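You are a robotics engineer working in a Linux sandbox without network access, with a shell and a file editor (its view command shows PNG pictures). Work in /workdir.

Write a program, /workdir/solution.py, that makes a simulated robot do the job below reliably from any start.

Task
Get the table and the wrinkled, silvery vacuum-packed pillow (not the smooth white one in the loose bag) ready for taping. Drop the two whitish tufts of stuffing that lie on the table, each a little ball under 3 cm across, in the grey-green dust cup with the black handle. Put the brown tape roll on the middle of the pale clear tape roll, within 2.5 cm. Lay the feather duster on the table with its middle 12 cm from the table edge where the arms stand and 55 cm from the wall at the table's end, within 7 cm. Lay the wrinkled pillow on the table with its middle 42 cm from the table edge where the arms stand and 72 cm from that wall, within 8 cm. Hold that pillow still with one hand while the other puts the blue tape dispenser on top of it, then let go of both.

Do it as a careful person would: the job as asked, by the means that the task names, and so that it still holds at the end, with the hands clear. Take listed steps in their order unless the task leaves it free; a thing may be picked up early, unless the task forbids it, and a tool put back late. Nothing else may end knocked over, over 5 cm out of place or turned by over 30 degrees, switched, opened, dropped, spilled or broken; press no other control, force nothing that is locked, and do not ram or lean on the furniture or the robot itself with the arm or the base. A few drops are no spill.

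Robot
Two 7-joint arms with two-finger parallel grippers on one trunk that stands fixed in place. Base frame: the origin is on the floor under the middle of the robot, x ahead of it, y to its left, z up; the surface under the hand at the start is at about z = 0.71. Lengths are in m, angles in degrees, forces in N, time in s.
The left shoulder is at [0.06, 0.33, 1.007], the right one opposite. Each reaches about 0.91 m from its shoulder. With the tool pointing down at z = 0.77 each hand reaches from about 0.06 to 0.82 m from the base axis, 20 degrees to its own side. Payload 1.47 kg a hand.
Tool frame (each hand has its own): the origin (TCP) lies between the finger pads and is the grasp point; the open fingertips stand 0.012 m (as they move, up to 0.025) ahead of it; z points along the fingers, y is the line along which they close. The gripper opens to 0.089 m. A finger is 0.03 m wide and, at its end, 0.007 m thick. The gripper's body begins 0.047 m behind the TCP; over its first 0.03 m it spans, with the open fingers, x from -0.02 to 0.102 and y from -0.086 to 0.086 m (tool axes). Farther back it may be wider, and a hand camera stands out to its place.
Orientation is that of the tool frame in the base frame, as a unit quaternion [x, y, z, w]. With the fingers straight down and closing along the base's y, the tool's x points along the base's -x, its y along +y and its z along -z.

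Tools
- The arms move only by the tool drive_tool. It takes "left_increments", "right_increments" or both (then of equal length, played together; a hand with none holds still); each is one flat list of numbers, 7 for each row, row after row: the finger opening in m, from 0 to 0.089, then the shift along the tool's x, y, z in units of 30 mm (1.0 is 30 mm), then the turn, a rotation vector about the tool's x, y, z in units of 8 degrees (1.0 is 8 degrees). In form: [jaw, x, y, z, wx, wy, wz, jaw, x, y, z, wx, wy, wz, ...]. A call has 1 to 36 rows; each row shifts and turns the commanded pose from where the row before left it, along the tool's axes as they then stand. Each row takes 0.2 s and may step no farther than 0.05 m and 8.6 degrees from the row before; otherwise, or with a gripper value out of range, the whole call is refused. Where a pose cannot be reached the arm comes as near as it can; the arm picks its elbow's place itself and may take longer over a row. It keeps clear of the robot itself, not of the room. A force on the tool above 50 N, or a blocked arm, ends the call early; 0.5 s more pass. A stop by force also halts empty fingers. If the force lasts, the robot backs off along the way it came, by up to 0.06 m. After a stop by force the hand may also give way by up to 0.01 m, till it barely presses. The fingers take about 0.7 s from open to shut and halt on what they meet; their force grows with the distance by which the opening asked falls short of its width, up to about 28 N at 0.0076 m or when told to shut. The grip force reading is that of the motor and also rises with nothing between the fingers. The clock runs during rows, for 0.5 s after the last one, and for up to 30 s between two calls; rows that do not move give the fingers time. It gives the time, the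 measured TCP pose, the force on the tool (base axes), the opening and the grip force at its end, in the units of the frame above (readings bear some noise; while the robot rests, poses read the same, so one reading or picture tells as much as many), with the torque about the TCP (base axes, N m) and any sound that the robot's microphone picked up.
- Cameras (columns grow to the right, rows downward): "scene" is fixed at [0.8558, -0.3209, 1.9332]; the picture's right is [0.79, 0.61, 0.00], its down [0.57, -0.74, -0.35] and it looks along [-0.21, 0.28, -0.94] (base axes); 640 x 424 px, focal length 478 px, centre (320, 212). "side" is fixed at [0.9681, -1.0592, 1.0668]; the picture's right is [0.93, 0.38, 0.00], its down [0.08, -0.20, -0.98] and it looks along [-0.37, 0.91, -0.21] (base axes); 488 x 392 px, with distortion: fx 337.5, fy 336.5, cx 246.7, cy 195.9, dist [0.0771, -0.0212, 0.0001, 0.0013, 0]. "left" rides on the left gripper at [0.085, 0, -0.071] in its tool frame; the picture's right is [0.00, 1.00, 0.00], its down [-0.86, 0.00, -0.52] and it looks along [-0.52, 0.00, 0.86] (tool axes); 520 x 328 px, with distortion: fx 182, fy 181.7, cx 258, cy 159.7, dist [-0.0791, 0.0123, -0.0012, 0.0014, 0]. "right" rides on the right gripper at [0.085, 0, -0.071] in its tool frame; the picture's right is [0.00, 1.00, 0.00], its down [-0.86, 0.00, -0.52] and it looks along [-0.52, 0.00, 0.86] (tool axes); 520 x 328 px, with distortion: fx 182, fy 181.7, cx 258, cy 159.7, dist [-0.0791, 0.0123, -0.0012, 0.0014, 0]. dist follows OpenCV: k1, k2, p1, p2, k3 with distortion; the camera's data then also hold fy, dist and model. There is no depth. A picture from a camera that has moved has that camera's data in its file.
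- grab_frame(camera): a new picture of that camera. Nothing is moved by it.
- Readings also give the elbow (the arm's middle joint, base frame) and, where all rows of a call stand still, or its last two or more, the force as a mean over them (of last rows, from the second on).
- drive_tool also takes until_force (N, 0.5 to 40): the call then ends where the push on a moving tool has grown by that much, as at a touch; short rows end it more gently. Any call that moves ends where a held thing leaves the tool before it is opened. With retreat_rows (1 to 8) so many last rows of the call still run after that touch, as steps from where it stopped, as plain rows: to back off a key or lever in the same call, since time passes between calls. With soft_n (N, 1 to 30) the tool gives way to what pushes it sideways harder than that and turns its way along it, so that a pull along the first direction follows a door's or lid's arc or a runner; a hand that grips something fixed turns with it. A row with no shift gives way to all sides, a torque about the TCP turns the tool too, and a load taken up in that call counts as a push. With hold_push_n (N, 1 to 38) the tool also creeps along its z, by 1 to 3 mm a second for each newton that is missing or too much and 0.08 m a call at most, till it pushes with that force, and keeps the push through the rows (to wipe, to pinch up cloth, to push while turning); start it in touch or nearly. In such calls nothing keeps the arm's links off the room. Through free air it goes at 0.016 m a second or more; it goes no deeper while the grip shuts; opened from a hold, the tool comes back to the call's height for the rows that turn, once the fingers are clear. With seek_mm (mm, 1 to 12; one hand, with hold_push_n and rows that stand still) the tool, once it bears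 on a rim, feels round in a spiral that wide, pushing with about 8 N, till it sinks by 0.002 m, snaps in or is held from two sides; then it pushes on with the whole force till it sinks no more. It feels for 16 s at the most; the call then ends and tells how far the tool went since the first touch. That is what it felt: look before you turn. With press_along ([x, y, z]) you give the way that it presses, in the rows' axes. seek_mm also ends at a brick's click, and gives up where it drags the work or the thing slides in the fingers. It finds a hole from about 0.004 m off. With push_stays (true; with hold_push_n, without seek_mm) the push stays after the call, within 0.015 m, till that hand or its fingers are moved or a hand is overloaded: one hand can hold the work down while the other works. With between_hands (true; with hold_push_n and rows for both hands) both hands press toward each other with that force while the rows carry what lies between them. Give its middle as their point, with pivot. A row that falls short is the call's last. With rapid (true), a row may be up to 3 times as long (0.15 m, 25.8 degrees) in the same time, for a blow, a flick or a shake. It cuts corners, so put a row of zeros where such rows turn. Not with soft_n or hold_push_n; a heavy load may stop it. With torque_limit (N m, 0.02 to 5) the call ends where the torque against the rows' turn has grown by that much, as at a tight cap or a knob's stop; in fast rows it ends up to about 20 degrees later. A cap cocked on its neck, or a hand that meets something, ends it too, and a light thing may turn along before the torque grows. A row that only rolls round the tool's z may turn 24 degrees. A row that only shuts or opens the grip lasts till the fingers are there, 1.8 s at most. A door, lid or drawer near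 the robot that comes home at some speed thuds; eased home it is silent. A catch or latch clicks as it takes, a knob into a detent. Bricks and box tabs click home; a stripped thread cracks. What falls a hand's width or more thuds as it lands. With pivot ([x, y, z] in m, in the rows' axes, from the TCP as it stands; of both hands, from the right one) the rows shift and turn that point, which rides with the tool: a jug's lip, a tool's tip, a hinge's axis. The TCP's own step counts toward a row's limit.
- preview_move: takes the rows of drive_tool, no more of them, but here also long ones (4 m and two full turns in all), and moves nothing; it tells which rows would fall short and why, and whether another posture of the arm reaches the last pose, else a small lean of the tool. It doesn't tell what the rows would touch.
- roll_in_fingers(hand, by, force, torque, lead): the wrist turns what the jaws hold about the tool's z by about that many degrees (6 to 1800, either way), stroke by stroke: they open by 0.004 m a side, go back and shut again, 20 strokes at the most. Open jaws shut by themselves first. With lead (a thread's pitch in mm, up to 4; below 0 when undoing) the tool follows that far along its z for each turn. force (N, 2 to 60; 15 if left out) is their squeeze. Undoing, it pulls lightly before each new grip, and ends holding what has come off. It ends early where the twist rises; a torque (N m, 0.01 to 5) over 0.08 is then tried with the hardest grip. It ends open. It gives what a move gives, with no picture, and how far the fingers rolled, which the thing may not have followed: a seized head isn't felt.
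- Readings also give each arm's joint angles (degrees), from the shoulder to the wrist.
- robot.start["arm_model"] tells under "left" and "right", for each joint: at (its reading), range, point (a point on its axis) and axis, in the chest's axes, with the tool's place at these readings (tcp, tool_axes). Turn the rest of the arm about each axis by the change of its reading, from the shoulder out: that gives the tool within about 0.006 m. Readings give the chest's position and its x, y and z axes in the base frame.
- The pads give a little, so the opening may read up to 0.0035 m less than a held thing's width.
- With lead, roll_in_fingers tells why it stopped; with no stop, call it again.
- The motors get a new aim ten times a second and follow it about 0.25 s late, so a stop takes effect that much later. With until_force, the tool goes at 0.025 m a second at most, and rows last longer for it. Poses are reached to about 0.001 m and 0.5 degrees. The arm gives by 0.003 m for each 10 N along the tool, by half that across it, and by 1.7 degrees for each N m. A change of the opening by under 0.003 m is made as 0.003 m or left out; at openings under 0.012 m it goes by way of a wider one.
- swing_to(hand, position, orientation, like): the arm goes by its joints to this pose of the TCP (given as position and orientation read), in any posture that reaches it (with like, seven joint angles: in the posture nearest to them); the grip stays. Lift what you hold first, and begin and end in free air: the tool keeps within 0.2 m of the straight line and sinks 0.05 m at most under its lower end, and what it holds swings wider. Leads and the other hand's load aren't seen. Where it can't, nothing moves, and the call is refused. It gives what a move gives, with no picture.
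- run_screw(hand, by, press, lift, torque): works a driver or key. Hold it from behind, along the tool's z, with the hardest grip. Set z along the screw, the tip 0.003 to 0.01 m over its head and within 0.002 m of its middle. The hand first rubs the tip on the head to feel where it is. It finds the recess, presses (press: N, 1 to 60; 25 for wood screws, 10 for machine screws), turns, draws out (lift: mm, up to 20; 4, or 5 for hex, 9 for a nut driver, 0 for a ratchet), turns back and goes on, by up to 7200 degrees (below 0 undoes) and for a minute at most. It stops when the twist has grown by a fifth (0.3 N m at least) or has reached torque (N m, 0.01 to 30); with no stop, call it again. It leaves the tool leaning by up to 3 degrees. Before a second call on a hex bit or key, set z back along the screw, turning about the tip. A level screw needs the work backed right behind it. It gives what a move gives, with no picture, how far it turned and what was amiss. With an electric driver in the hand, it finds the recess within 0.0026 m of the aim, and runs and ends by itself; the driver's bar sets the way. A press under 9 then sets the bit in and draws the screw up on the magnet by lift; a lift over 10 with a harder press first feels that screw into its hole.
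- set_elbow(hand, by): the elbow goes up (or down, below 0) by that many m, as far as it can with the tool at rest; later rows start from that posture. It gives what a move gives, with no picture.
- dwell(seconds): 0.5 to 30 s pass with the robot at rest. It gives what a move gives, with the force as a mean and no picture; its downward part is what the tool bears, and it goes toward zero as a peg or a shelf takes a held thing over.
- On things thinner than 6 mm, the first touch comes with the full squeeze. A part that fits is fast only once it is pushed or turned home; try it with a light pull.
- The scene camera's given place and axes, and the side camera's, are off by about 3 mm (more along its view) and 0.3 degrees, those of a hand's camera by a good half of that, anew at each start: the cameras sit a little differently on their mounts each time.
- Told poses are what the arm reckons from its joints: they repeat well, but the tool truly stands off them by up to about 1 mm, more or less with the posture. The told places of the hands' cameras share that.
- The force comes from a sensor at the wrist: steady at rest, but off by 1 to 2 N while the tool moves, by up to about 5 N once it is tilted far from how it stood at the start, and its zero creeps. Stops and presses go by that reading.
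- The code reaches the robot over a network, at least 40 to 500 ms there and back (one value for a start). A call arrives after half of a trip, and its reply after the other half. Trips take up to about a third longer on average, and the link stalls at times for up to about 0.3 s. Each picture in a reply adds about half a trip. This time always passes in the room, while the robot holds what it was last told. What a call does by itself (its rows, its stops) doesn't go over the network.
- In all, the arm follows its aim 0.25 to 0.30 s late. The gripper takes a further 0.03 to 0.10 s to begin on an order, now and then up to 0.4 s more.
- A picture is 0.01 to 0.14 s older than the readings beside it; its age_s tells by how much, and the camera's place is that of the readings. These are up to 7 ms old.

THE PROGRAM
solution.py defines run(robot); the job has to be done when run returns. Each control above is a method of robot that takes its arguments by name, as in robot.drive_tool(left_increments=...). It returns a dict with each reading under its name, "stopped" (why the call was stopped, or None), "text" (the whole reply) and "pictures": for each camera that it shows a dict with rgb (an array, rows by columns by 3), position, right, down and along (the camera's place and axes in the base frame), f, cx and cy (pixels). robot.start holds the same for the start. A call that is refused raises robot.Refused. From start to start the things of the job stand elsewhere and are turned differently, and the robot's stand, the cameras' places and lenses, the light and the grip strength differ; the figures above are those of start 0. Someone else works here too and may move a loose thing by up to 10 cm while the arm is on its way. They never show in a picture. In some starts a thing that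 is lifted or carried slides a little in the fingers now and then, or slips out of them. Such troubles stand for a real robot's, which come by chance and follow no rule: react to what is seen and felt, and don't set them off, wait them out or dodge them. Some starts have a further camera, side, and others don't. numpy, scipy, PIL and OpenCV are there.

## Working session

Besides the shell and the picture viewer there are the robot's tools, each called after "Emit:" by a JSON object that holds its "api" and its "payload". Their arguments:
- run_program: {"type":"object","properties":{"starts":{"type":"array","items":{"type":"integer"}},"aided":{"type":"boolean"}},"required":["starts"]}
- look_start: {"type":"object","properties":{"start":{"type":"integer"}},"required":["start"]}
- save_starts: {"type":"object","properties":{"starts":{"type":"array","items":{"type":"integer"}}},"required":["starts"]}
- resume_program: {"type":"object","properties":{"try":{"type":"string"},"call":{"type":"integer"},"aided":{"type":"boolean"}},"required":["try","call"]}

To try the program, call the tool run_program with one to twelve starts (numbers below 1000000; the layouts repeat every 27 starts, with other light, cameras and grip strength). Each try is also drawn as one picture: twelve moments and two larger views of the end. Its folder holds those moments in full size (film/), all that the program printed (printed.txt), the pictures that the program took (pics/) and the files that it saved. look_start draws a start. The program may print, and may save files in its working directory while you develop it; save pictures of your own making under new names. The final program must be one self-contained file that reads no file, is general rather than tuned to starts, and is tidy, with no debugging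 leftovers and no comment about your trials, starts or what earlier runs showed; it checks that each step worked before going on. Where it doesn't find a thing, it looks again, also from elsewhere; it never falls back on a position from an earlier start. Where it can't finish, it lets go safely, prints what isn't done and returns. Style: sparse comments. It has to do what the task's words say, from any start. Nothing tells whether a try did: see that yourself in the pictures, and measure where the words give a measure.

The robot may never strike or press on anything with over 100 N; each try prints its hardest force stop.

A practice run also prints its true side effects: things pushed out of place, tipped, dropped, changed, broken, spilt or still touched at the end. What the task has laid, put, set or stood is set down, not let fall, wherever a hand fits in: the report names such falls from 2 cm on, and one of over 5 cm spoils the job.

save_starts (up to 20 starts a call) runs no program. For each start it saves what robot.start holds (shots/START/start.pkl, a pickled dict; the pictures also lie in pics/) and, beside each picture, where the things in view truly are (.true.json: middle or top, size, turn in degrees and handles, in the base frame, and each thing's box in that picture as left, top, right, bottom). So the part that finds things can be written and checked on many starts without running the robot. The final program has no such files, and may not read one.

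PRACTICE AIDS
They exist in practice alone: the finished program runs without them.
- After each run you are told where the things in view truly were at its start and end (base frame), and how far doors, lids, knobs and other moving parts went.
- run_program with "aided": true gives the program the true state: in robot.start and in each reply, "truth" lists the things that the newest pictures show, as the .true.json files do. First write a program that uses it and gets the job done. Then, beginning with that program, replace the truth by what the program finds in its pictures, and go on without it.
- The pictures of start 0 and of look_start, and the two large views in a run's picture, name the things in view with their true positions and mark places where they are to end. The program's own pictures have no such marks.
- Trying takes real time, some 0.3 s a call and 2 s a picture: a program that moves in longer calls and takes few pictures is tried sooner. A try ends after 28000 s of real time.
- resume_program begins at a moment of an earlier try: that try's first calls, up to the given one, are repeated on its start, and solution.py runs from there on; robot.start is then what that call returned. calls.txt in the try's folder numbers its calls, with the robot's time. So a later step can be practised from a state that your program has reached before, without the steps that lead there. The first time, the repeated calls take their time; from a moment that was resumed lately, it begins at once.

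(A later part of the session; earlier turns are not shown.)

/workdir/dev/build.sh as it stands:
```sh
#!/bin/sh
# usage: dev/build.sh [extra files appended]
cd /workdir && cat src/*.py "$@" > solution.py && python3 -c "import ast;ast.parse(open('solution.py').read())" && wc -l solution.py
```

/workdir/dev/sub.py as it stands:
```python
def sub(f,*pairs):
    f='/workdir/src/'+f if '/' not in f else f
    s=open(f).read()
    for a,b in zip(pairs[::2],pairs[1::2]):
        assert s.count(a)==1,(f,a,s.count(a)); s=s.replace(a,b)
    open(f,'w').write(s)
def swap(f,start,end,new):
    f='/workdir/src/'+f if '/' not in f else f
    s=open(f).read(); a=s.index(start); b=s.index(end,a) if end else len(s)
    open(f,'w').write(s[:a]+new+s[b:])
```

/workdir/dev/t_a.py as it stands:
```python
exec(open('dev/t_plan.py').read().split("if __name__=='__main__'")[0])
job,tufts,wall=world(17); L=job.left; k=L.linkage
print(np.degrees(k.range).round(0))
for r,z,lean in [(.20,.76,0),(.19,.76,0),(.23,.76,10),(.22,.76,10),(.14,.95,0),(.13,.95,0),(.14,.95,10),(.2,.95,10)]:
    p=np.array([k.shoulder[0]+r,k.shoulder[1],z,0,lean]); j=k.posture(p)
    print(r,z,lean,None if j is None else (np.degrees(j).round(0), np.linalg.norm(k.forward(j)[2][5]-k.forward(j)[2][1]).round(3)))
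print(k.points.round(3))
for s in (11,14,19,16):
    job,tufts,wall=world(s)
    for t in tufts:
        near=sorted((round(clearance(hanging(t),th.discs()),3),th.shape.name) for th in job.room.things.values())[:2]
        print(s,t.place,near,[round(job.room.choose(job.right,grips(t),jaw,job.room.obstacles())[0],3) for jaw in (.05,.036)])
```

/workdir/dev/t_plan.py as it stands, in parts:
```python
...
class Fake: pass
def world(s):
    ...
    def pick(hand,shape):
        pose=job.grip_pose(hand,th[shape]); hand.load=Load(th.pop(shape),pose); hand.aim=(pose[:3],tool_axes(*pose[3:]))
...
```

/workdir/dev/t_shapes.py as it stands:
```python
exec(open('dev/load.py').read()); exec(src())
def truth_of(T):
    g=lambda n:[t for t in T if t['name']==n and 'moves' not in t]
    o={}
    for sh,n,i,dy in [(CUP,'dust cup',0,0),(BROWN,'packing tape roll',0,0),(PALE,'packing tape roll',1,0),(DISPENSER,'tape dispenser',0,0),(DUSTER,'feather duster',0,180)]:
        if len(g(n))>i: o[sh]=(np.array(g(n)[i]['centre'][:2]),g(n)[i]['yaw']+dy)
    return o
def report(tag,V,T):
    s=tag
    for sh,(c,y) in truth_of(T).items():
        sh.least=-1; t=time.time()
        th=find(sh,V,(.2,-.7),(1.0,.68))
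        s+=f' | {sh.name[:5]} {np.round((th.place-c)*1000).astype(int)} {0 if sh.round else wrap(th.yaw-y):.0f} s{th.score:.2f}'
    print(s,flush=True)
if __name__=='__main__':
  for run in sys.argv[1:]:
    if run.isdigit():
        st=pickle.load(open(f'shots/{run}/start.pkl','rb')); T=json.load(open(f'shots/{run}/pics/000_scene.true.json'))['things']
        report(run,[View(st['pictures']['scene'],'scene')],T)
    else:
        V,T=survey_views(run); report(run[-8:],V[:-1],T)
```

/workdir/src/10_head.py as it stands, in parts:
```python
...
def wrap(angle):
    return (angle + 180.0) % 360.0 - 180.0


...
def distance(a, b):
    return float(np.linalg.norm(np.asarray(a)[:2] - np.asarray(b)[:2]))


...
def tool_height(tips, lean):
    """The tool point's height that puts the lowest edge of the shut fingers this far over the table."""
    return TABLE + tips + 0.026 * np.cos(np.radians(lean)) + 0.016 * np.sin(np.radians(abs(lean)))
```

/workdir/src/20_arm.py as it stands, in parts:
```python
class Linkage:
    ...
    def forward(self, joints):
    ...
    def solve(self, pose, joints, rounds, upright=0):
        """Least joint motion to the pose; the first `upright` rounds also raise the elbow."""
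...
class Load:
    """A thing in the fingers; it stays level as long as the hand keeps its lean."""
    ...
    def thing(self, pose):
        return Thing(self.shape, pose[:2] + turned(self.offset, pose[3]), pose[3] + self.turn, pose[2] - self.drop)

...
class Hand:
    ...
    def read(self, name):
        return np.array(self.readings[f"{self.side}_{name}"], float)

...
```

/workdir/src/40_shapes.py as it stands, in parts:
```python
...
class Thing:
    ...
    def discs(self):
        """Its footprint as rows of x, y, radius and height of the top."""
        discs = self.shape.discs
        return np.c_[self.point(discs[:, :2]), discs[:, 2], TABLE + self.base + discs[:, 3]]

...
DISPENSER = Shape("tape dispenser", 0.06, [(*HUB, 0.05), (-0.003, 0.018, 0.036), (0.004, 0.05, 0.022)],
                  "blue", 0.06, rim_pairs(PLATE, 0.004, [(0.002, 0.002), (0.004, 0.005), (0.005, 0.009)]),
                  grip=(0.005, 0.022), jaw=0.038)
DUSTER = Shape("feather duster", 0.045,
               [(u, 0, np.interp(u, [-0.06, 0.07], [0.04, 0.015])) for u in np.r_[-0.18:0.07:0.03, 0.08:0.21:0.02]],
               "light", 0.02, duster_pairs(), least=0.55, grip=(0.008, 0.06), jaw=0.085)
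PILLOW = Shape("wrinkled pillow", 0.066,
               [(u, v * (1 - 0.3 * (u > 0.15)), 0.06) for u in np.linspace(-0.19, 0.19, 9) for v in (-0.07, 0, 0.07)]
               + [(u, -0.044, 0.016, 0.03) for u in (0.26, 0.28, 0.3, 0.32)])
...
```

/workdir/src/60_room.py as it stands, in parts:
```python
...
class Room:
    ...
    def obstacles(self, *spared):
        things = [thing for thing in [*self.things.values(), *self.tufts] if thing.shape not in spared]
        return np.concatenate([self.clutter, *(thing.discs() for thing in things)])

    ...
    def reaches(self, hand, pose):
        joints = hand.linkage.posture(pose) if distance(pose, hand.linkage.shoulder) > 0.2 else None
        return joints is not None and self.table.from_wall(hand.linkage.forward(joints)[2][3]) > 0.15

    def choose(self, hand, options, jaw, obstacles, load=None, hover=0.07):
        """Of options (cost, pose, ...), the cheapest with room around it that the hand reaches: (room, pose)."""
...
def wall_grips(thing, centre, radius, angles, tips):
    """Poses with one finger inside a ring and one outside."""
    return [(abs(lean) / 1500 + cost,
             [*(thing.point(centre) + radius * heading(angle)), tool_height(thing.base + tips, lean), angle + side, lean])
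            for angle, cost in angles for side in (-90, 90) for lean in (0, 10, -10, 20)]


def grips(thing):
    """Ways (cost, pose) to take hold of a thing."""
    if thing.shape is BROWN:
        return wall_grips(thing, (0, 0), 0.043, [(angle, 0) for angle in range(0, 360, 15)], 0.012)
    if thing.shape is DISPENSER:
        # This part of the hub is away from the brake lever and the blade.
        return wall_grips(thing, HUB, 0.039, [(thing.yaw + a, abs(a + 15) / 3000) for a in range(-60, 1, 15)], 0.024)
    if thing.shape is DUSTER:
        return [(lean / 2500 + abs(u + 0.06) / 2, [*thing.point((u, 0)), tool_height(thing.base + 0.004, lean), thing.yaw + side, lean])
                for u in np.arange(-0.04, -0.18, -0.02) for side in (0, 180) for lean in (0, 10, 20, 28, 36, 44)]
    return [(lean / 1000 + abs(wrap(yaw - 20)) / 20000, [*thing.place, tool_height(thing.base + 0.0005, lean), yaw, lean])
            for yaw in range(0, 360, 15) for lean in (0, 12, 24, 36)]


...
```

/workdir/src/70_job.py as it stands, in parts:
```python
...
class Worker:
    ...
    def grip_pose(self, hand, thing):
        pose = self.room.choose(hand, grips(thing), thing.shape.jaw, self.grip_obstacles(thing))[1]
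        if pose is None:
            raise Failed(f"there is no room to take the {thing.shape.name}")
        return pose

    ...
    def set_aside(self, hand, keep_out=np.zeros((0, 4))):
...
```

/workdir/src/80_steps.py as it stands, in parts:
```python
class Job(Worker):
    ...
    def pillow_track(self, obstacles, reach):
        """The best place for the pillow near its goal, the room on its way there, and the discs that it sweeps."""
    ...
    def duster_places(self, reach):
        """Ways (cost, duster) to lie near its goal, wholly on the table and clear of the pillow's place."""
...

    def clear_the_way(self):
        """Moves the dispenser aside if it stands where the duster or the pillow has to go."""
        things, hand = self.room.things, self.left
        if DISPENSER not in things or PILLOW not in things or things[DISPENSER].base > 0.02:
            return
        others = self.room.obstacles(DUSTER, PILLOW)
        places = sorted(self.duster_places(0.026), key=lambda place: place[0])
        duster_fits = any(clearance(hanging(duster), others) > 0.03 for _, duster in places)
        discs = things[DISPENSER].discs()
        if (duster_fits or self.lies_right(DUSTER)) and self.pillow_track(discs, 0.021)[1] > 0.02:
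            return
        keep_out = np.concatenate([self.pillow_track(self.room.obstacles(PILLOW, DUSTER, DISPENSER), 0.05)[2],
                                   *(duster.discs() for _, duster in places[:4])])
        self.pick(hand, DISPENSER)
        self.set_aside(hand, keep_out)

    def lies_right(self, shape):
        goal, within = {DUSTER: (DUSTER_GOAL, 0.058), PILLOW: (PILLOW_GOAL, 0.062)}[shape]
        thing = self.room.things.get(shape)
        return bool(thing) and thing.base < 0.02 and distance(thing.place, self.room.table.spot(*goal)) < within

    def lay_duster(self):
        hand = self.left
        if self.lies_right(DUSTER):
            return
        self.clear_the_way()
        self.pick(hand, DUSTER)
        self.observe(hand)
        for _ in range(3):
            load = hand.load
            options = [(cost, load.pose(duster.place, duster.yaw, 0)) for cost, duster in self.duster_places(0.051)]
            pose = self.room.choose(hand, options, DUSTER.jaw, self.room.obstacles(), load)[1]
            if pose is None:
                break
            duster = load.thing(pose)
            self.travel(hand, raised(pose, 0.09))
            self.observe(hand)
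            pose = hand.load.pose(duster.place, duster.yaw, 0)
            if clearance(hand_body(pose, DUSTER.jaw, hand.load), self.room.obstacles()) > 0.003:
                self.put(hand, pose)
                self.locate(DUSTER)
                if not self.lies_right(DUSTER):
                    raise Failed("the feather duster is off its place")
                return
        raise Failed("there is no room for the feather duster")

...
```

```bash
cd /workdir; cat runs/012_start2/log.txt | cut -c1-260; cat >> dev/t_a.py <<'EOF'
job,tufts,wall=world(17); L=job.left; k=L.linkage
for r,z,lean in [(.26,.76,0),(.23,.76,0),(.20,.76,0),(.17,.76,0),(.23,.76,10),(.17,.76,-20)]:
    p=np.array([k.shoulder[0]+r,k.shoulder[1],z,0,lean])
    j,e=k.solve(p,np.radians([0,10,0,110,0,60,0]),60,20); print(r,z,lean,np.degrees(j).round(0),e, np.linalg.norm(k.forward(j)[2][5]-k.forward(j)[2][1]).round(3))
EOF
python3 dev/t_a.py | tail -6
```

```text
TEXT left hand would fall short: row 2 (row 2: joint 2, 4 at its end (1 is at the shoulder); short by 0.076 m and 11.0 degrees; no clear posture reaches the last pose from here)
TEXT left hand would fall short: row 2 (row 2: joint 4 at its end (1 is at the shoulder); short by 0.02 m and 3.0 degrees; no clear posture reaches the last pose from here; it does with the tool turned by [-21.0, 21.0, 0.0] degrees about the base axes)
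TEXT every row is in reach
az-45 z0.76 tw0 l0: xn xn .n . . . 
TEXT left hand would fall short: row 2 (row 2: joint 4 at its end (1 is at the shoulder); short by 0.059 m and 9.0 degrees; another posture of the arm reaches the last pose)
az-45 z0.76 tw0 l10: xn xn xn .n . . 
TEXT left hand would fall short: row 2 (row 2: the arm would meet the robot's body; short by 0.018 m and 3.0 degrees; no clear posture reaches the last pose from here)
az-45 z0.76 tw0 l-10: xn xn . . . . 
az-45 z0.76 tw90 l0: xn xn .n . . . 
az-45 z0.76 tw-90 l0: xn xn .n . . . 
az-45 z0.76 tw135 l0: xn xn .n . . . 
az-45 z0.76 tw135 l10: xn xn .n .n .n . 
az-45 z0.76 tw-135 l10: xn xn .n .n .n . 
az-45 z0.95 tw0 l0: . . . . . . 
az-45 z0.95 tw0 l10: . . . . . . 
az-45 z0.95 tw0 l-10: . . . . . . 
az-45 z0.95 tw90 l0: . . . . . . 
az-45 z0.95 tw-90 l0: . . . . . . 
az-45 z0.95 tw135 l0: . . . . . . 
az-45 z0.95 tw135 l10: . . . . . . 
az-45 z0.95 tw-135 l10: . . . . . . 
TEXT left hand would fall short: row 2 (row 2: the arm would meet the robot's body; short by 0.02 m and 1.0 degrees; another posture of the arm reaches the last pose)
az0 z0.76 tw0 l0: xn xn .n . . . 
az0 z0.76 tw0 l10: xn xn xn .n . . 
az0 z0.76 tw0 l-10: .n .n . . . . 
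az0 z0.76 tw90 l0: xn xn .n . . . 
az0 z0.76 tw-90 l0: xn xn .n . . . 
az0 z0.76 tw135 l0: xn xn .n . . . 
TEXT left hand would fall short: row 5 (row 5: joint 4, 7 at its end (1 is at the shoulder); short by 0.021 m and 10.0 degrees; another posture of the arm reaches the last pose)
az0 z0.76 tw135 l10: xn .n .n .n .n . 
az0 z0.76 tw-135 l10: xn .n .n .n .n . 
az0 z0.95 tw0 l0: . . . . . . 
az0 z0.95 tw0 l10: . . . . . . 
az0 z0.95 tw0 l-10: . . . . . . 
az0 z0.95 tw90 l0: . . . . . . 
az0 z0.95 tw-90 l0: . . . . . . 
az0 z0.95 tw135 l0: . . . . . . 
az0 z0.95 tw135 l10: . . . . . . 
az0 z0.95 tw-135 l10: . . . . . . 
az40 z0.76 tw0 l0: xn xn .n . . . 
az40 z0.76 tw0 l10: xn xn xn .n . . 
az40 z0.76 tw0 l-10: xn xn . . . . 
az40 z0.76 tw90 l0: xn xn .n . . . 
az40 z0.76 tw-90 l0: xn xn .n . . . 
az40 z0.76 tw135 l0: xn xn .n . . . 
az40 z0.76 tw135 l10: xn .n .n .n .n . 
az40 z0.76 tw-135 l10: xn xn .n .n .n . 
az40 z0.95 tw0 l0: . . . . . . 
az40 z0.95 tw0 l10: . . . . . . 
az40 z0.95 tw0 l-10: . . . . . . 
az40 z0.95 tw90 l0: . . . . . . 
az40 z0.95 tw-90 l0: . . . . . . 
az40 z0.95 tw135 l0: . . . . . . 
az40 z0.95 tw135 l10: . . . . . . 
az40 z0.95 tw-135 l10: . . . . . . 
0.26 0.76 0 [  0. -10.   0. 171.  -0.  19.  -0.] 5.026748538604307e-16 0.184
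0.23 0.76 0 [  0. -17.   0. 177.  -0.  20.  -0.] 3.040470972244059e-16 0.154
0.2 0.76 0 [  0. -26.  -0. 180.  -0.  23.  -0.] 0.03766287037121966 0.14
0.17 0.76 0 [  0. -46.  -0. 180.  -0.  36.   0.] 0.12423815513273584 0.14
0.23 0.76 10 [  0. -22.  -0. 180.  -0.   6.  -0.] 0.06614558877519786 0.14
0.17 0.76 -20 [  0. -14.   0. 171.  -0.  43.  -0.] 5.661048867003676e-16 0.183
```

```bash
cd /workdir; cat > /tmp/ed.py <<'EOF'
exec(open('/workdir/dev/sub.py').read())
sub('60_room.py','distance(pose, hand.linkage.shoulder) > 0.2 else','distance(pose, hand.linkage.shoulder) > 0.17 else',
 'for lean in (0, 10, -10, 20)]','for lean in (0, 10, -10, 20, -20)]',
 '''    return [(lean / 1000 + abs(wrap(yaw - 20)) / 20000, [*thing.place, tool_height(thing.base + 0.0005, lean), yaw, lean])
            for yaw in range(0, 360, 15) for lean in (0, 12, 24, 36)]''',
 '''    return [(abs(lean) / 1000 + abs(wrap(yaw - 20)) / 20000, [*thing.place, tool_height(thing.base + 0.0005, lean), yaw, lean])
            for yaw in range(0, 360, 15) for lean in (0, 12, 24, 36, -10, -20)]''')
swap('80_steps.py','    def clear_the_way(self):','    def lies_right(','''    def duster_pose(self, load, reach):
        options = [(cost, load.pose(duster.place, duster.yaw, 0)) for cost, duster in self.duster_places(reach)]
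        return self.room.choose(self.left, options, DUSTER.jaw, self.room.obstacles(DUSTER), load)

    def clear_the_way(self):
        """Moves the dispenser aside if it stands where the duster or the pillow has to go."""
        things, hand = self.room.things, self.left
        if DISPENSER not in things or PILLOW not in things or things[DISPENSER].base > 0.02:
            return
        blocked = self.pillow_track(things[DISPENSER].discs(), 0.021)[1] < 0.02
        if DUSTER in things and not self.lies_right(DUSTER):
            load = Load(things[DUSTER], self.grip_pose(hand, things[DUSTER]))
            blocked = blocked or self.duster_pose(load, 0.029)[0] < 0.027
        if blocked:
            places = sorted(self.duster_places(0.026), key=lambda place: place[0])
            keep_out = np.concatenate([self.pillow_track(self.room.obstacles(PILLOW, DUSTER, DISPENSER), 0.05)[2],
                                       *(duster.discs() + [0, 0, 0.02, 0] for _, duster in places[:4])])
            self.pick(hand, DISPENSER)
            self.set_aside(hand, keep_out)

''')
sub('80_steps.py','''            options = [(cost, load.pose(duster.place, duster.yaw, 0)) for cost, duster in self.duster_places(0.051)]
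            pose = self.room.choose(hand, options, DUSTER.jaw, self.room.obstacles(), load)[1]
''','''            pose = self.duster_pose(load, 0.051)[1]
''')
EOF
python3 /tmp/ed.py; python3 dev/t_plan.py
```

```text
 0 w0.60  t  38/0   t  40/0   cup 238/0   brown  40/0   stack 105/0   disp 162/0   ASIDE[ 0.46 -0.32] duster  35/28 u-0.06 lay  77/28 off0 y-90 pillow 53 off0 disp  45/0  
 1 w0.70  t 134/0   t 103/0   cup  52/0   brown  38/0   stack  73/0   disp  82/0   duster  35/28 u-0.06 lay  35/28 off0 y-90 pillow 83 off0 disp  74/0  
 2 w0.70  t 104/0   t  33/24  cup 168/0   brown  32/0   stack 112/0   disp 125/0   ASIDE[ 0.57 -0.25] duster  35/28 u-0.06 lay  73/28 off0 y-90 pillow 67 off0 disp  67/0  
 3 w0.70  t  42/0   t  77/0   cup 115/0   brown  40/0   stack  47/0   disp  73/-10 ASIDE[ 0.52 -0.28] duster  35/28 u-0.06 lay  86/28 off0 y-90 pillow 60 off0 disp  67/0  
 4 w0.60  t  43/0   t  64/0   cup 168/0   brown  50/0   stack 172/0   disp  36/0   duster  35/28 u-0.06 lay  54/28 off0 y-90 pillow 42 off0 disp  69/0  
 5 w0.60  t 144/0   t  41/0   cup 198/0   brown  38/0   stack 173/0   disp  31/0   ASIDE[ 0.5  -0.32] duster  35/28 u-0.06 lay  53/28 off0 y-90 pillow 26 off36 disp  36/0  
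 6 w0.70  t  39/0   t  47/0   cup 105/0   brown  46/0   stack  80/0   disp 173/0   ASIDE[ 0.47 -0.28] duster  35/28 u-0.06 lay 105/28 off0 y-90 pillow 73 off0 disp  67/0  
 7 w0.65  t 182/0   t  42/0   cup 117/0   brown  38/0   stack 119/0   disp  52/0   duster  35/28 u-0.06 lay  52/28 off0 y-90 pillow 25 off20 disp  80/0  
 8 w0.60  t  68/0   t  64/0   cup 164/0   brown  25/0   stack  73/0   disp 111/0   duster  35/28 u-0.06 lay  94/28 off0 y-90 pillow 54 off0 disp  81/0  
 9 w0.65  t 137/0   t  50/0   cup 176/0   brown  58/0   stack  71/0   disp  45/0   ASIDE[ 0.5  -0.31] duster  35/28 u-0.06 lay  85/28 off0 y-90 pillow 63 off0 disp  87/0  
10 w0.60  t 161/0   t  46/0   cup 200/0   brown  76/0   stack  31/0   disp 139/0   ASIDE[ 0.48 -0.3 ] duster  35/28 u-0.06 lay  88/28 off0 y-90 pillow 59 off0 disp  74/0  
11 w0.70  t  13/-10 t 146/0   cup 253/0   brown  30/0   stack 101/0   disp  88/0   ASIDE[ 0.48 -0.32] duster  35/28 u-0.06 lay 101/28 off0 y-90 pillow 36 off0 disp  55/0  
12 w0.70  t 103/0   t  77/0   cup 204/0   brown  58/0   stack  44/0   disp 105/0   duster  35/28 u-0.06 lay  47/28 off25 y60 pillow 76 off0 disp  42/0  
13 w0.60  t  40/0   t  32/0   cup 281/0   brown  29/0   stack  73/0   disp  41/0   ASIDE[ 0.58 -0.27] duster  35/28 u-0.06 lay  32/28 off0 y-90 pillow 47 off0 disp  26/0  
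14 w0.70  t  83/0   t  18/-10 cup 195/0   brown  53/0   stack  70/0   disp  78/0   duster  35/28 u-0.06 lay  85/28 off0 y-90 pillow 26 off10 disp  34/0  
15 w0.60  t 174/0   t  42/0   cup 183/0   brown  39/0   stack 102/0   disp 109/0   duster  35/28 u-0.06 lay 101/28 off0 y-90 pillow 29 off0 disp  67/0  
16 w0.70  t  68/0   t  27/-10 cup 207/0   brown  34/0   stack 131/0   disp  85/0   duster  35/28 u-0.06 lay  52/28 off0 y-90 pillow 27 off20 disp  89/0  
17 w0.60  t 153/0   t  54/0   cup 155/0   brown 125/0   stack  64/0   disp 124/-10 duster  35/28 u-0.06 lay  62/28 off25 y60 pillow 73 off0 disp  68/-10
18 w0.60  t  30/0   t 101/0   cup 159/0   brown  46/0   stack 120/0   disp 134/0   ASIDE[ 0.47 -0.27] duster  35/28 u-0.06 lay  93/28 off0 y-90 pillow 84 off0 disp 109/0  
19 w0.60  t  98/0   t  23/-10 cup 207/0   brown  69/0   stack  65/0   disp  51/0   ASIDE[ 0.52 -0.27] duster  35/28 u-0.06 lay  99/28 off0 y-90 pillow 53 off0 disp  32/0  
20 w0.70  t 112/0   t  35/0   cup  60/0   brown  43/0   stack  65/0   disp 120/0   ASIDE[ 0.49 -0.31] duster  35/28 u-0.06 lay  78/28 off0 y-90 pillow 55 off0 disp  67/0  
21 w0.65  t 123/0   t  84/0   cup 204/0   brown  40/0   stack  31/0   disp 124/0   duster  35/28 u-0.06 lay  29/28 off18 y-70 pillow 27 off0 disp  52/0  
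22 w0.70  t  58/0   t  80/0   cup 210/0   brown  78/0   stack  65/0   disp  50/0   duster  35/28 u-0.06 lay  36/28 off25 y60 pillow 89 off0 disp  50/0  
23 w0.65  t  54/0   t 123/0   cup 192/0   brown  40/0   stack  57/0   disp  49/0   ASIDE[ 0.49 -0.31] duster  35/28 u-0.06 lay  62/28 off0 y-90 pillow 26 off32 disp  84/0  
24 w0.60  t  85/0   t  42/0   cup 206/0   brown  65/0   stack 101/0   disp  31/0   ASIDE[ 0.5 -0.3] duster  35/28 u-0.06 lay  95/28 off0 y-90 pillow 41 off0 disp  46/0  
25 w0.70  t  37/0   t  68/0   cup 226/0   brown  40/0   stack  38/0   disp  86/0   duster  35/28 u-0.06 lay  36/28 off28 y60 pillow 54 off0 disp  52/0  
26 w0.60  t  31/0   t  50/0   cup 267/0   brown  40/0   stack 104/0   disp 149/0   ASIDE[ 0.46 -0.36] duster  35/28 u-0.06 lay  55/28 off0 y-90 pillow 71 off0 disp  52/0  
```

```bash
cd /workdir; dev/build.sh dev/trace.py
```

```text
1478 solution.py
```

Emit:
{"api": "run_program", "payload": {"starts": [4,6,7,11], "aided": true}}

```text
start 4: the program ran to its end; ended at 486 s after 316 calls; force stops 0; side effects: dispenser is still touched; dispenser roll is still touched; picture: runs/013_start4/film.png
truly, at the start (base frame, m): stuffing tuft middle [0.279, -0.262, 0.715], turned -18.0 degrees; dust cup middle [0.38, -0.439, 0.771], turned 111.0 degrees; stuffing tuft middle [0.586, -0.429, 0.715], turned -25.0 degrees; packing tape roll middle [0.499, 0.323, 0.734], turned 180.0 degrees; packing tape roll middle [0.29, 0.376, 0.734], turned 147.0 degrees; feather duster middle [0.93, 0.386, 0.727], turned -170.0 degrees; packing table back strip top [0.315, -0.25, 0.71], turned 90.0 degrees; vacuum-packed pillow middle [0.82, -0.059, 0.74]; packing table middle [0.64, -0.207, 0.355], turned 90.0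 degrees; tape dispenser middle [0.653, 0.364, 0.74], turned -6.0 degrees; shipping label middle [0.5, 0.14, 0.71], turned -98.0 degrees; tape brake middle [0.612, 0.331, 0.74], turned to -0.0 degrees (shut 0.0, open 2.0); packing tape roll middle [0.651, 0.331, 0.74], turned to 0.0 degrees (shut 0.0, open 360.0)
truly, at the end (base frame, m): stuffing tuft middle [0.45, -0.451, 0.719], turned -41.0 degrees; dust cup middle [0.38, -0.439, 0.771], turned 111.0 degrees; stuffing tuft middle [0.416, -0.473, 0.721], turned -75.0 degrees; packing tape roll middle [0.288, 0.379, 0.782], turned -165.0 degrees; packing tape roll middle [0.29, 0.376, 0.734], turned 147.0 degrees; feather duster middle [0.308, 0.026, 0.727], turned 78.0 degrees; packing table back strip top [0.315, -0.25, 0.71], turned 90.0 degrees; vacuum-packed pillow middle [0.816, -0.043, 0.74]; packing table middle [0.64, -0.207, 0.355], turned 90.0 degrees; tape dispenser middle [0.415, 0.379, 1.015], turned -78.0 degrees; packing tape roll middle [0.384, 0.37, 1.01], turned to 7.1 degrees (shut 0.0, open 360.0); tape brake middle [0.372, 0.407, 1.007], turned to -0.0 degrees (shut 0.0, open 2.0); shipping label middle [0.5, 0.14, 0.71], turned -98.0 degrees
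truly, parts that move: tape brake turns from 0 (shut) to 2 (open) degrees: -0 at the start, -0 to -0 on the way, -0 at the end; packing tape roll turns from 0 (shut) to 360 (open) degrees: 0 at the start, 0 to 0 on the way, 0 at the end; packing tape roll turns from 0 (shut) to 360 (open) degrees: 1.2 at the start, 1.2 to 1.3 on the way, 1.3 at the end; packing tape roll turns from 0 (shut) to 360 (open) degrees: 1.3 at the start, 1.3 to 1.3 on the way, 1.3 at the end; packing tape roll turns from 0 (shut) to 360 (open) degrees: 1.3 at the start, 1.3 to 1.3 on the way, 1.3 at the end; packing tape roll turns from 0 (shut) to 360 (open) degrees: 1.3 at the start, 1.3 to 1.3 on the way, 1.3 at the end; packing tape roll turns from 0 (shut) to 360 (open) degrees: 1.3 at the start, 1.3 to 1.3 on the way, 1.3 at the end; packing tape roll turns from 0 (shut) to 360 (open) degrees: 1.3 at the start, 1.3 to 1.3 on the way, 1.3 at the end
lay_pillow: the left arm does not get there: stopped in row 3 (left hand): the arm was blocked (upper arm on something outside); the commanded pose is now the measured one
lay_pillow: the left arm does not get there: stopped in row 2 (left hand): the arm was blocked (forearm on something outside); the commanded pose is now the measured one
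lay_pillow: the left arm does not get there: stopped in row 2 (left hand): the arm was blocked (forearm on something outside); the commanded pose is now the measured one
lay_pillow: the left arm does not get there: stopped in row 3 (left hand): the arm was blocked (forearm on something outside); the commanded pose is now the measured one
Not done: lay_pillow (the left arm does not get there: stopped in row 3 (left hand): the arm was blocked (forearm on something outside); the commanded pose is now the measured one)
load_pillow: there is no room over the pillow
load_pillow: there is no room over the pillow
load_pillow: there is no room over the pillow
load_pillow: there is no room over the pillow
Not done: load_pillow (there is no room over the pillow)

start 6: the program ran to its end; ended at 396 s after 224 calls; force stops 0; side effects: none; picture: runs/013_start6/film.png
truly, at the start (base frame, m): stuffing tuft middle [0.398, -0.189, 0.715], turned 12.0 degrees; dust cup middle [0.387, -0.386, 0.771], turned -37.0 degrees; stuffing tuft middle [0.592, -0.496, 0.715], turned 31.0 degrees; packing tape roll middle [0.543, 0.536, 0.734], turned 154.0 degrees; packing tape roll middle [0.332, 0.554, 0.734], turned 34.0 degrees; feather duster middle [0.93, 0.486, 0.727], turned -170.0 degrees; packing table back strip top [0.315, -0.15, 0.71], turned 90.0 degrees; vacuum-packed pillow middle [0.82, 0.041, 0.74]; packing table middle [0.64, -0.107, 0.355], turned 90.0 degrees; tape dispenser middle [0.393, 0.305, 0.74], turned 20.0 degrees; tape brake middle [0.371, 0.258, 0.74], turned to -0.0 degrees (shut 0.0, open 2.0); packing tape roll middle [0.406, 0.275, 0.74], turned to 0.0 degrees (shut 0.0, open 360.0); shipping label middle [0.5, 0.24,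 0.71], turned -98.0 degrees
truly, at the end (base frame, m): stuffing tuft middle [0.392, -0.457, 0.719], turned -142.0 degrees; dust cup middle [0.387, -0.386, 0.771], turned -37.0 degrees; stuffing tuft middle [0.376, -0.459, 0.718], turned -147.0 degrees; packing tape roll middle [0.33, 0.556, 0.782], turned 154.0 degrees; packing tape roll middle [0.332, 0.554, 0.734], turned 34.0 degrees; feather duster middle [0.302, 0.135, 0.727], turned 84.0 degrees; packing table back strip top [0.315, -0.15, 0.71], turned 90.0 degrees; vacuum-packed pillow middle [0.598, -0.013, 0.74]; packing table middle [0.64, -0.107, 0.355], turned 90.0 degrees; tape dispenser middle [0.59, 0.012, 0.802], turned 147.0 degrees; shipping label middle [0.5, 0.24, 0.71], turned -98.0 degrees; packing tape roll middle [0.606, 0.041, 0.803], turned to 4.5 degrees (shut 0.0, open 360.0)
truly, parts that move: tape brake turns from 0 (shut) to 2 (open) degrees: -0 at the start, -0 to -0 on the way, -0 at the end; packing tape roll turns from 0 (shut) to 360 (open) degrees: 0 at the start, 0 to 0 on the way, 0 at the end; packing tape roll turns from 0 (shut) to 360 (open) degrees: -0.1 at the start, -0.1 to -0.1 on the way, -0.1 at the end; packing tape roll turns from 0 (shut) to 360 (open) degrees: -0.1 at the start, -0.1 to -0.1 on the way, -0.1 at the end; packing tape roll turns from 0 (shut) to 360 (open) degrees: -0.2 at the start, -0.2 to -0.2 on the way, -0.2 at the end; packing tape roll turns from 0 (shut) to 360 (open) degrees: -0.2 at the start, -0.2 to -0.2 on the way, -0.2 at the end; packing tape roll turns from 0 (shut) to 360 (open) degrees: -0.2 at the start, -0.2 to -0.2 on the way, -0.2 at the end; packing tape roll turns from 0 (shut) to 360 (open) degrees: -0.2 at the start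, -0.2 to -0.2 on the way, -0.2 at the end

start 7: the program ran to its end; ended at 389 s after 233 calls; force stops 0; side effects: none; picture: runs/013_start7/film.png
truly, at the start (base frame, m): stuffing tuft middle [0.318, -0.094, 0.715], turned 73.0 degrees; dust cup middle [0.424, -0.443, 0.771], turned 0.0 degrees; stuffing tuft middle [0.594, -0.469, 0.715], turned 8.0 degrees; packing tape roll middle [0.517, 0.579, 0.734], turned 37.0 degrees; packing tape roll middle [0.312, 0.424, 0.734], turned 47.0 degrees; feather duster middle [0.93, 0.436, 0.727], turned -170.0 degrees; packing table back strip top [0.315, -0.2, 0.71], turned 90.0 degrees; vacuum-packed pillow middle [0.82, -0.009, 0.74]; packing table middle [0.64, -0.157, 0.355], turned 90.0 degrees; tape dispenser middle [0.61, 0.337, 0.74], turned 106.0 degrees; shipping label middle [0.5, 0.19, 0.71], turned -98.0 degrees; packing tape roll middle [0.641, 0.348, 0.74], turned to 0.0 degrees (shut 0.0, open 360.0); tape brake middle [0.656, 0.312, 0.74], turned to -0.0 degrees (shut 0.0, open 2.0)
truly, at the end (base frame, m): stuffing tuft middle [0.451, -0.473, 0.719], turned 51.0 degrees; dust cup middle [0.424, -0.443, 0.771], turned 0.0 degrees; stuffing tuft middle [0.478, -0.488, 0.721], turned 11.0 degrees; packing tape roll middle [0.316, 0.426, 0.782], turned 34.0 degrees; packing tape roll middle [0.312, 0.424, 0.734], turned 47.0 degrees; feather duster middle [0.31, 0.085, 0.727], turned 82.0 degrees; packing table back strip top [0.315, -0.2, 0.71], turned 90.0 degrees; vacuum-packed pillow middle [0.615, -0.086, 0.74]; packing table middle [0.64, -0.157, 0.355], turned 90.0 degrees; tape dispenser middle [0.618, -0.052, 0.803], turned 119.0 degrees; shipping label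 middle [0.5, 0.19, 0.71], turned -98.0 degrees
truly, parts that move: packing tape roll turns from 0 (shut) to 360 (open) degrees: 0 at the start, 0 to 0 on the way, -0 at the end; tape brake turns from 0 (shut) to 2 (open) degrees: -0 at the start, -0 to -0 on the way, -0 at the end; packing tape roll turns from 0 (shut) to 360 (open) degrees: -0 at the start, -0 to -0 on the way, -0 at the end; packing tape roll turns from 0 (shut) to 360 (open) degrees: -1.9 at the start, -1.9 to -1.9 on the way, -1.9 at the end; packing tape roll turns from 0 (shut) to 360 (open) degrees: -2 at the start, -2 to -2 on the way, -2 at the end; packing tape roll turns from 0 (shut) to 360 (open) degrees: -2 at the start, -2 to -2 on the way, -2 at the end; packing tape roll turns from 0 (shut) to 360 (open) degrees: -2 at the start, -2 to -2 on the way, -2 at the end; packing tape roll turns from 0 (shut) to 360 (open) degrees: -7.2 at the start, -7.2 to -7.2 on the way, -7.2 at the end

start 11: the program ran to its end; ended at 370 s after 245 calls; force stops 0; side effects: none; picture: runs/013_start11/film.png
truly, at the start (base frame, m): stuffing tuft middle [0.349, -0.139, 0.715], turned 57.0 degrees; dust cup middle [0.364, -0.259, 0.771], turned 90.0 degrees; stuffing tuft middle [0.725, -0.428, 0.715], turned 86.0 degrees; packing tape roll middle [0.516, 0.588, 0.734], turned 29.0 degrees; packing tape roll middle [0.292, 0.547, 0.734], turned -149.0 degrees; feather duster middle [0.93, 0.486, 0.727], turned -170.0 degrees; packing table back strip top [0.315, -0.15, 0.71], turned 90.0 degrees; vacuum-packed pillow middle [0.82, 0.041, 0.74]; packing table middle [0.64, -0.107, 0.355], turned 90.0 degrees; tape dispenser middle [0.604, 0.298, 0.74], turned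 -169.0 degrees; shipping label middle [0.5, 0.24, 0.71], turned -98.0 degrees; packing tape roll middle [0.596, 0.329, 0.74], turned to 0.0 degrees (shut 0.0, open 360.0); tape brake middle [0.633, 0.341, 0.74], turned to -0.0 degrees (shut 0.0, open 2.0)
truly, at the end (base frame, m): stuffing tuft middle [0.44, -0.23, 0.719], turned 100.0 degrees; dust cup middle [0.364, -0.259, 0.771], turned 90.0 degrees; stuffing tuft middle [0.402, -0.196, 0.723], turned -50.0 degrees; packing tape roll middle [0.294, 0.548, 0.782], turned 25.0 degrees; packing tape roll middle [0.292, 0.547, 0.734], turned -149.0 degrees; feather duster middle [0.302, 0.124, 0.727], turned 76.0 degrees; packing table back strip top [0.315, -0.15, 0.71], turned 90.0 degrees; vacuum-packed pillow middle [0.605, -0.023, 0.74]; packing table middle [0.64, -0.107, 0.355], turned 90.0 degrees; tape dispenser middle [0.598, 0.012, 0.803], turned 177.0 degrees; shipping label middle [0.5, 0.24, 0.71], turned -98.0 degrees; packing tape roll middle [0.597, 0.044, 0.803], turned to -10.9 degrees (shut 0.0, open 360.0); tape brake middle [0.637, 0.046, 0.803], turned to -0.0 degrees (shut 0.0, open 2.0)
truly, parts that move: packing tape roll turns from 0 (shut) to 360 (open) degrees: 0 at the start, 0 to 0 on the way, 0 at the end; tape brake turns from 0 (shut) to 2 (open) degrees: -0 at the start, -0 to -0 on the way, -0 at the end; packing tape roll turns from 0 (shut) to 360 (open) degrees: -2.1 at the start, -2.2 to -2.1 on the way, -2.2 at the end; packing tape roll turns from 0 (shut) to 360 (open) degrees: -2.2 at the start, -2.2 to -2.2 on the way, -2.2 at the end; packing tape roll turns from 0 (shut) to 360 (open) degrees: -9.1 at the start, -9.1 to -9.1 on the way, -9.1 at the end; packing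 tape roll turns from 0 (shut) to 360 (open) degrees: -9.1 at the start, -9.1 to -9.1 on the way, -9.1 at the end; packing tape roll turns from 0 (shut) to 360 (open) degrees: -9.1 at the start, -9.1 to -9.1 on the way, -9.1 at the end; packing tape roll turns from 0 (shut) to 360 (open) degrees: -9.1 at the start, -9.1 to -9.1 on the way, -9.1 at the end
```

```bash
cd /workdir; cut -c1-200 runs/013_start4/log.txt | sed -n 1,200p | grep -v "set_jaw\|lower "
```

```text
  62.4 #52 survey <cup 0.382,-0.440 y111 b0.000 s0.75 e2> <brown 0.499,0.325 y0 b0.000 s0.95 e2> <dispenser 0.652,0.365 y-5 b0.000 s0.90 e1> <pale 0.290,0.377 y0 b0.000 s0.81 e1> <duster 0.926,0.382 y
  62.4 #52 tufts (<tuft 0.585,-0.428 y0 b0.000 s1.04 e1> <tuft 0.280,-0.265 y0 b0.000 s0.56 e3> <tuft 0.465,-0.685 y0 b0.000 s0.52 e283> <tuft 0.454,-0.581 y0 b0.000 s0.30 e201> <tuft 0.204,-0.108 y0 
  62.4 #52 > drop_tufts 
  62.4 #52  > pick_tuft R <tuft 0.585,-0.428 y0 b0.000 s1.04 e1>
  73.4 #54   observe R -> None
  73.4 #54   spot_tuft (.) [0.585 -0.428] 0.120 -> <tuft 0.584,-0.428 y0 b0.000 s1.01 e2>
  75.9 #55   > take R <tuft 0.584,-0.428 y0 b0.000 s1.01 e2> [0.584 -0.428 0.736 15 0.000]
  82.7 #59  pick_tuft  -> True
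  82.7 #59  > drop_tuft R
  87.4 #61   observe R dust cup -> <cup 0.381,-0.438 y107 b0.000 s0.92 e1> held <tuft 0.440,-0.460 y-84 b0.169 s1.00 e2>
  96.8 #66  > pick_tuft R <tuft 0.280,-0.265 y0 b0.000 s0.56 e3>
 101.9 #70   observe R -> None
 101.9 #70   spot_tuft (.) [0.280 -0.265] 0.120 -> <tuft 0.280,-0.265 y0 b0.000 s1.02 e4>
 103.6 #71   > take R <tuft 0.280,-0.265 y0 b0.000 s1.02 e4> [0.280 -0.265 0.736 15 0.000]
 110.2 #75  pick_tuft  -> True
 110.2 #75  > drop_tuft R
 115.3 #77   observe R dust cup -> <cup 0.381,-0.438 y107 b0.000 s0.95 e1> held <tuft 0.438,-0.463 y-88 b0.169 s1.00 e2>
 124.4 #82 > stack_rolls 
 124.4 #82  > pick L brown roll
 128.3 #84   grip_pose L <brown 0.499,0.325 y0 b0.000 s0.95 e2> -> [0.478 0.288 0.748 -30 0.000]
 131.7 #87   observe L brown roll -> <brown 0.499,0.324 y0 b0.000 s0.99 e1>
 131.7 #87   > take L <brown 0.499,0.324 y0 b0.000 s0.99 e1> [0.477 0.287 0.748 -30 0.000]
 144.0 #93  observe L pale roll -> <pale 0.290,0.378 y0 b0.000 s0.89 e2> held <brown 0.244,0.389 y0 b0.153 s1.00 e1>
 146.4 #95  > put L [0.277 0.337 0.796 -15 0.000]
 172.8 #117  locate brown roll -> <brown 0.289,0.380 y0 b0.048 s0.92 e1>
 172.8 #117 > lay_duster 
 172.8 #117  grip_pose L <duster 0.926,0.382 y9 b0.000 s0.92 e6> -> [0.867 0.373 0.744 9 28]
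 172.8 #117  > pick L feather duster
 172.8 #117   grip_pose L <duster 0.926,0.382 y9 b0.000 s0.92 e6> -> [0.867 0.373 0.744 9 28]
 179.5 #119   observe L feather duster -> <duster 0.924,0.384 y9 b0.000 s1.00 e6>
 179.5 #119   > take L <duster 0.924,0.384 y9 b0.000 s1.00 e6> [0.865 0.375 0.744 9 28]
 188.0 #124  observe L -> None held <duster 0.924,0.377 y21 b0.022 s1.00 e14>
 197.8 #128  observe L -> None held <duster 0.297,0.068 y-88 b0.090 s1.00 e29>
 197.8 #128  > put L [0.323 0.096 0.744 -104 28]
 216.1 #143  locate feather duster -> <duster 0.309,0.029 y-102 b0.000 s0.99 e3>
 216.1 #143 > lay_pillow 
 219.2 #146   STOP drive_tool stopped in row 6 (left hand): the arm was blocked (upper arm on something outside); the commanded pose is now the measured one
 222.9 #148   STOP drive_tool stopped in row 3 (left hand): the arm was blocked (upper arm on something outside); the commanded pose is now the measured one
 225.3 #150   STOP drive_tool stopped in row 3 (left hand): the arm was blocked (upper arm on something outside); the commanded pose is now the measured one
 227.6 #151  ! locate_pillow : Failed the left arm does not get there: stopped in row 3 (left hand): the arm was blocked (upper arm on something outside); the commanded pose is now the measured one
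 227.6 #151 ! lay_pillow : Failed the left arm does not get there: stopped in row 3 (left hand): the arm was blocked (upper arm on something outside); the commanded pose is now the measured one
 227.6 #151 > recover the left arm does not get there: stopped in row 3 (left hand): the arm was blocked (upper arm on something outside); the commanded pose is now the measured one
 230.2 #154 > lay_pillow 
 231.0 #156   STOP drive_tool stopped in row 2 (left hand): the arm was blocked (upper arm on something outside); the commanded pose is now the measured one
 234.1 #159   STOP drive_tool stopped in row 2 (left hand): the arm was blocked (forearm on something outside); the commanded pose is now the measured one
 237.0 #161   STOP drive_tool stopped in row 2 (left hand): the arm was blocked (forearm on something outside); the commanded pose is now the measured one
 239.2 #162  ! locate_pillow : Failed the left arm does not get there: stopped in row 2 (left hand): the arm was blocked (forearm on something outside); the commanded pose is now the measured one
 239.2 #162 ! lay_pillow : Failed the left arm does not get there: stopped in row 2 (left hand): the arm was blocked (forearm on something outside); the commanded pose is now the measured one
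 239.2 #162 > recover the left arm does not get there: stopped in row 2 (left hand): the arm was blocked (forearm on something outside); the commanded pose is now the measured one
 240.8 #164 > lay_pillow 
 241.6 #166   STOP drive_tool stopped in row 2 (left hand): the arm was blocked (forearm on something outside); the commanded pose is now the measured one
 243.7 #168   STOP drive_tool stopped in row 2 (left hand): the arm was blocked (forearm on something outside); the commanded pose is now the measured one
 245.8 #170   STOP drive_tool stopped in row 2 (left hand): the arm was blocked (forearm on something outside); the commanded pose is now the measured one
 248.0 #171  ! locate_pillow : Failed the left arm does not get there: stopped in row 2 (left hand): the arm was blocked (forearm on something outside); the commanded pose is now the measured one
 248.0 #171 ! lay_pillow : Failed the left arm does not get there: stopped in row 2 (left hand): the arm was blocked (forearm on something outside); the commanded pose is now the measured one
 248.0 #171 > recover the left arm does not get there: stopped in row 2 (left hand): the arm was blocked (forearm on something outside); the commanded pose is now the measured one
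 249.6 #173 > lay_pillow 
 250.4 #175   STOP drive_tool stopped in row 2 (left hand): the arm was blocked (forearm on something outside); the commanded pose is now the measured one
 252.5 #177   STOP drive_tool stopped in row 2 (left hand): the arm was blocked (forearm on something outside); the commanded pose is now the measured one
 255.4 #179   STOP drive_tool stopped in row 3 (left hand): the arm was blocked (forearm on something outside); the commanded pose is now the measured one
 257.6 #180  ! locate_pillow : Failed the left arm does not get there: stopped in row 3 (left hand): the arm was blocked (forearm on something outside); the commanded pose is now the measured one
 257.6 #180 ! lay_pillow : Failed the left arm does not get there: stopped in row 3 (left hand): the arm was blocked (forearm on something outside); the commanded pose is now the measured one
 257.6 #180 > load_pillow 
 257.6 #180  > pick L tape dispenser
 257.6 #180   grip_pose L <dispenser 0.652,0.365 y-5 b0.000 s0.90 e1> -> [0.688 0.320 0.760 70 0.000]
 261.7 #182   observe L tape dispenser -> <dispenser 0.653,0.366 y-2 b0.000 s0.70 e2>
 261.7 #182   > take L <dispenser 0.653,0.366 y-2 b0.000 s0.70 e2> [0.691 0.323 0.760 73 0.000]
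 271.3 #188  observe L -> None held <dispenser 0.653,0.366 y-2 b0.022 s1.00 e6>
 271.3 #188  > press_pillow R [0.852 -0.215 0.802 8 24] 5
 297.8 #201 ! load_pillow : Failed there is no room over the pillow
 297.8 #201 > recover there is no room over the pillow
 297.8 #201  > set_aside L
 299.9 #203   observe L -> None held <dispenser 0.653,0.366 y-2 b0.025 s1.00 e7>
 299.9 #203   > put L [0.691 0.323 0.760 73 0.000]
 314.3 #212 > load_pillow 
 314.3 #212  > pick L tape dispenser
 318.7 #214   grip_pose L <dispenser 0.654,0.366 y-2 b0.000 s1.00 e6> -> [0.692 0.323 0.760 73 0.000]
 319.8 #216   observe L tape dispenser -> <dispenser 0.661,0.369 y-7 b0.000 s0.66 e3>
 319.8 #216   > take L <dispenser 0.661,0.369 y-7 b0.000 s0.66 e3> [0.695 0.323 0.760 68 0.000]
 328.2 #221  observe L -> None held <dispenser 0.666,0.360 y-5 b0.022 s1.00 e8>
 328.2 #221  > press_pillow R [0.852 -0.215 0.802 8 24] 5
 352.0 #236 ! load_pillow : Failed there is no room over the pillow
 352.0 #236 > recover there is no room over the pillow
 352.0 #236  > set_aside L
 354.2 #238   observe L -> None held <dispenser 0.667,0.360 y-5 b0.025 s1.00 e8>
 354.2 #238   > put L [0.695 0.323 0.760 68 0.000]
 371.1 #249 > load_pillow 
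 371.1 #249  > pick L tape dispenser
 377.7 #253   grip_pose L <dispenser 0.666,0.360 y-5 b0.000 s1.00 e8> -> [0.702 0.315 0.760 70 0.000]
 378.8 #255   observe L tape dispenser -> <dispenser 0.672,0.375 y-17 b0.000 s0.72 e7>
 378.8 #255   grip_pose L <dispenser 0.672,0.375 y-17 b0.000 s0.72 e7> -> [0.698 0.323 0.760 58 0.000]
 380.1 #257   observe L tape dispenser -> <dispenser 0.670,0.372 y-14 b0.000 s0.67 e3>
 380.1 #257   > take L <dispenser 0.670,0.372 y-14 b0.000 s0.67 e3> [0.698 0.322 0.760 61 0.000]
 388.3 #262  observe L -> None held <dispenser 0.677,0.363 y-15 b0.022 s1.00 e7>
 388.3 #262  > press_pillow R [0.852 -0.215 0.802 8 24] 5
 414.7 #276 ! load_pillow : Failed there is no room over the pillow
 414.7 #276 > recover there is no room over the pillow
 414.7 #276  > set_aside L
 418.3 #278   observe L -> None held <dispenser 0.683,0.366 y-69 b0.025 s1.00 e0>
 418.3 #278   > put L [0.663 0.319 0.760 16 0.000]
 432.9 #287 > load_pillow 
 432.9 #287  > pick L tape dispenser
 437.5 #289   grip_pose L <dispenser 0.683,0.366 y-69 b0.000 s1.00 e0> -> [0.658 0.314 0.760 6 0.000]
 438.7 #291   observe L tape dispenser -> <dispenser 0.684,0.369 y-71 b0.000 s0.92 e2>
 438.7 #291   > take L <dispenser 0.684,0.369 y-71 b0.000 s0.92 e2> [0.657 0.318 0.760 4 0.000]
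 447.2 #296  observe L -> None held <dispenser 0.686,0.366 y-74 b0.022 s1.00 e2>
 447.2 #296  > press_pillow R [0.852 -0.215 0.802 8 24] 5
 473.4 #310 ! load_pillow : Failed there is no room over the pillow
 473.4 #311 STOP drive_tool stopped in row 3 (right hand): the held thing left the tool; the commanded pose is now the measured one
 486.4 #316 cpu 23
```

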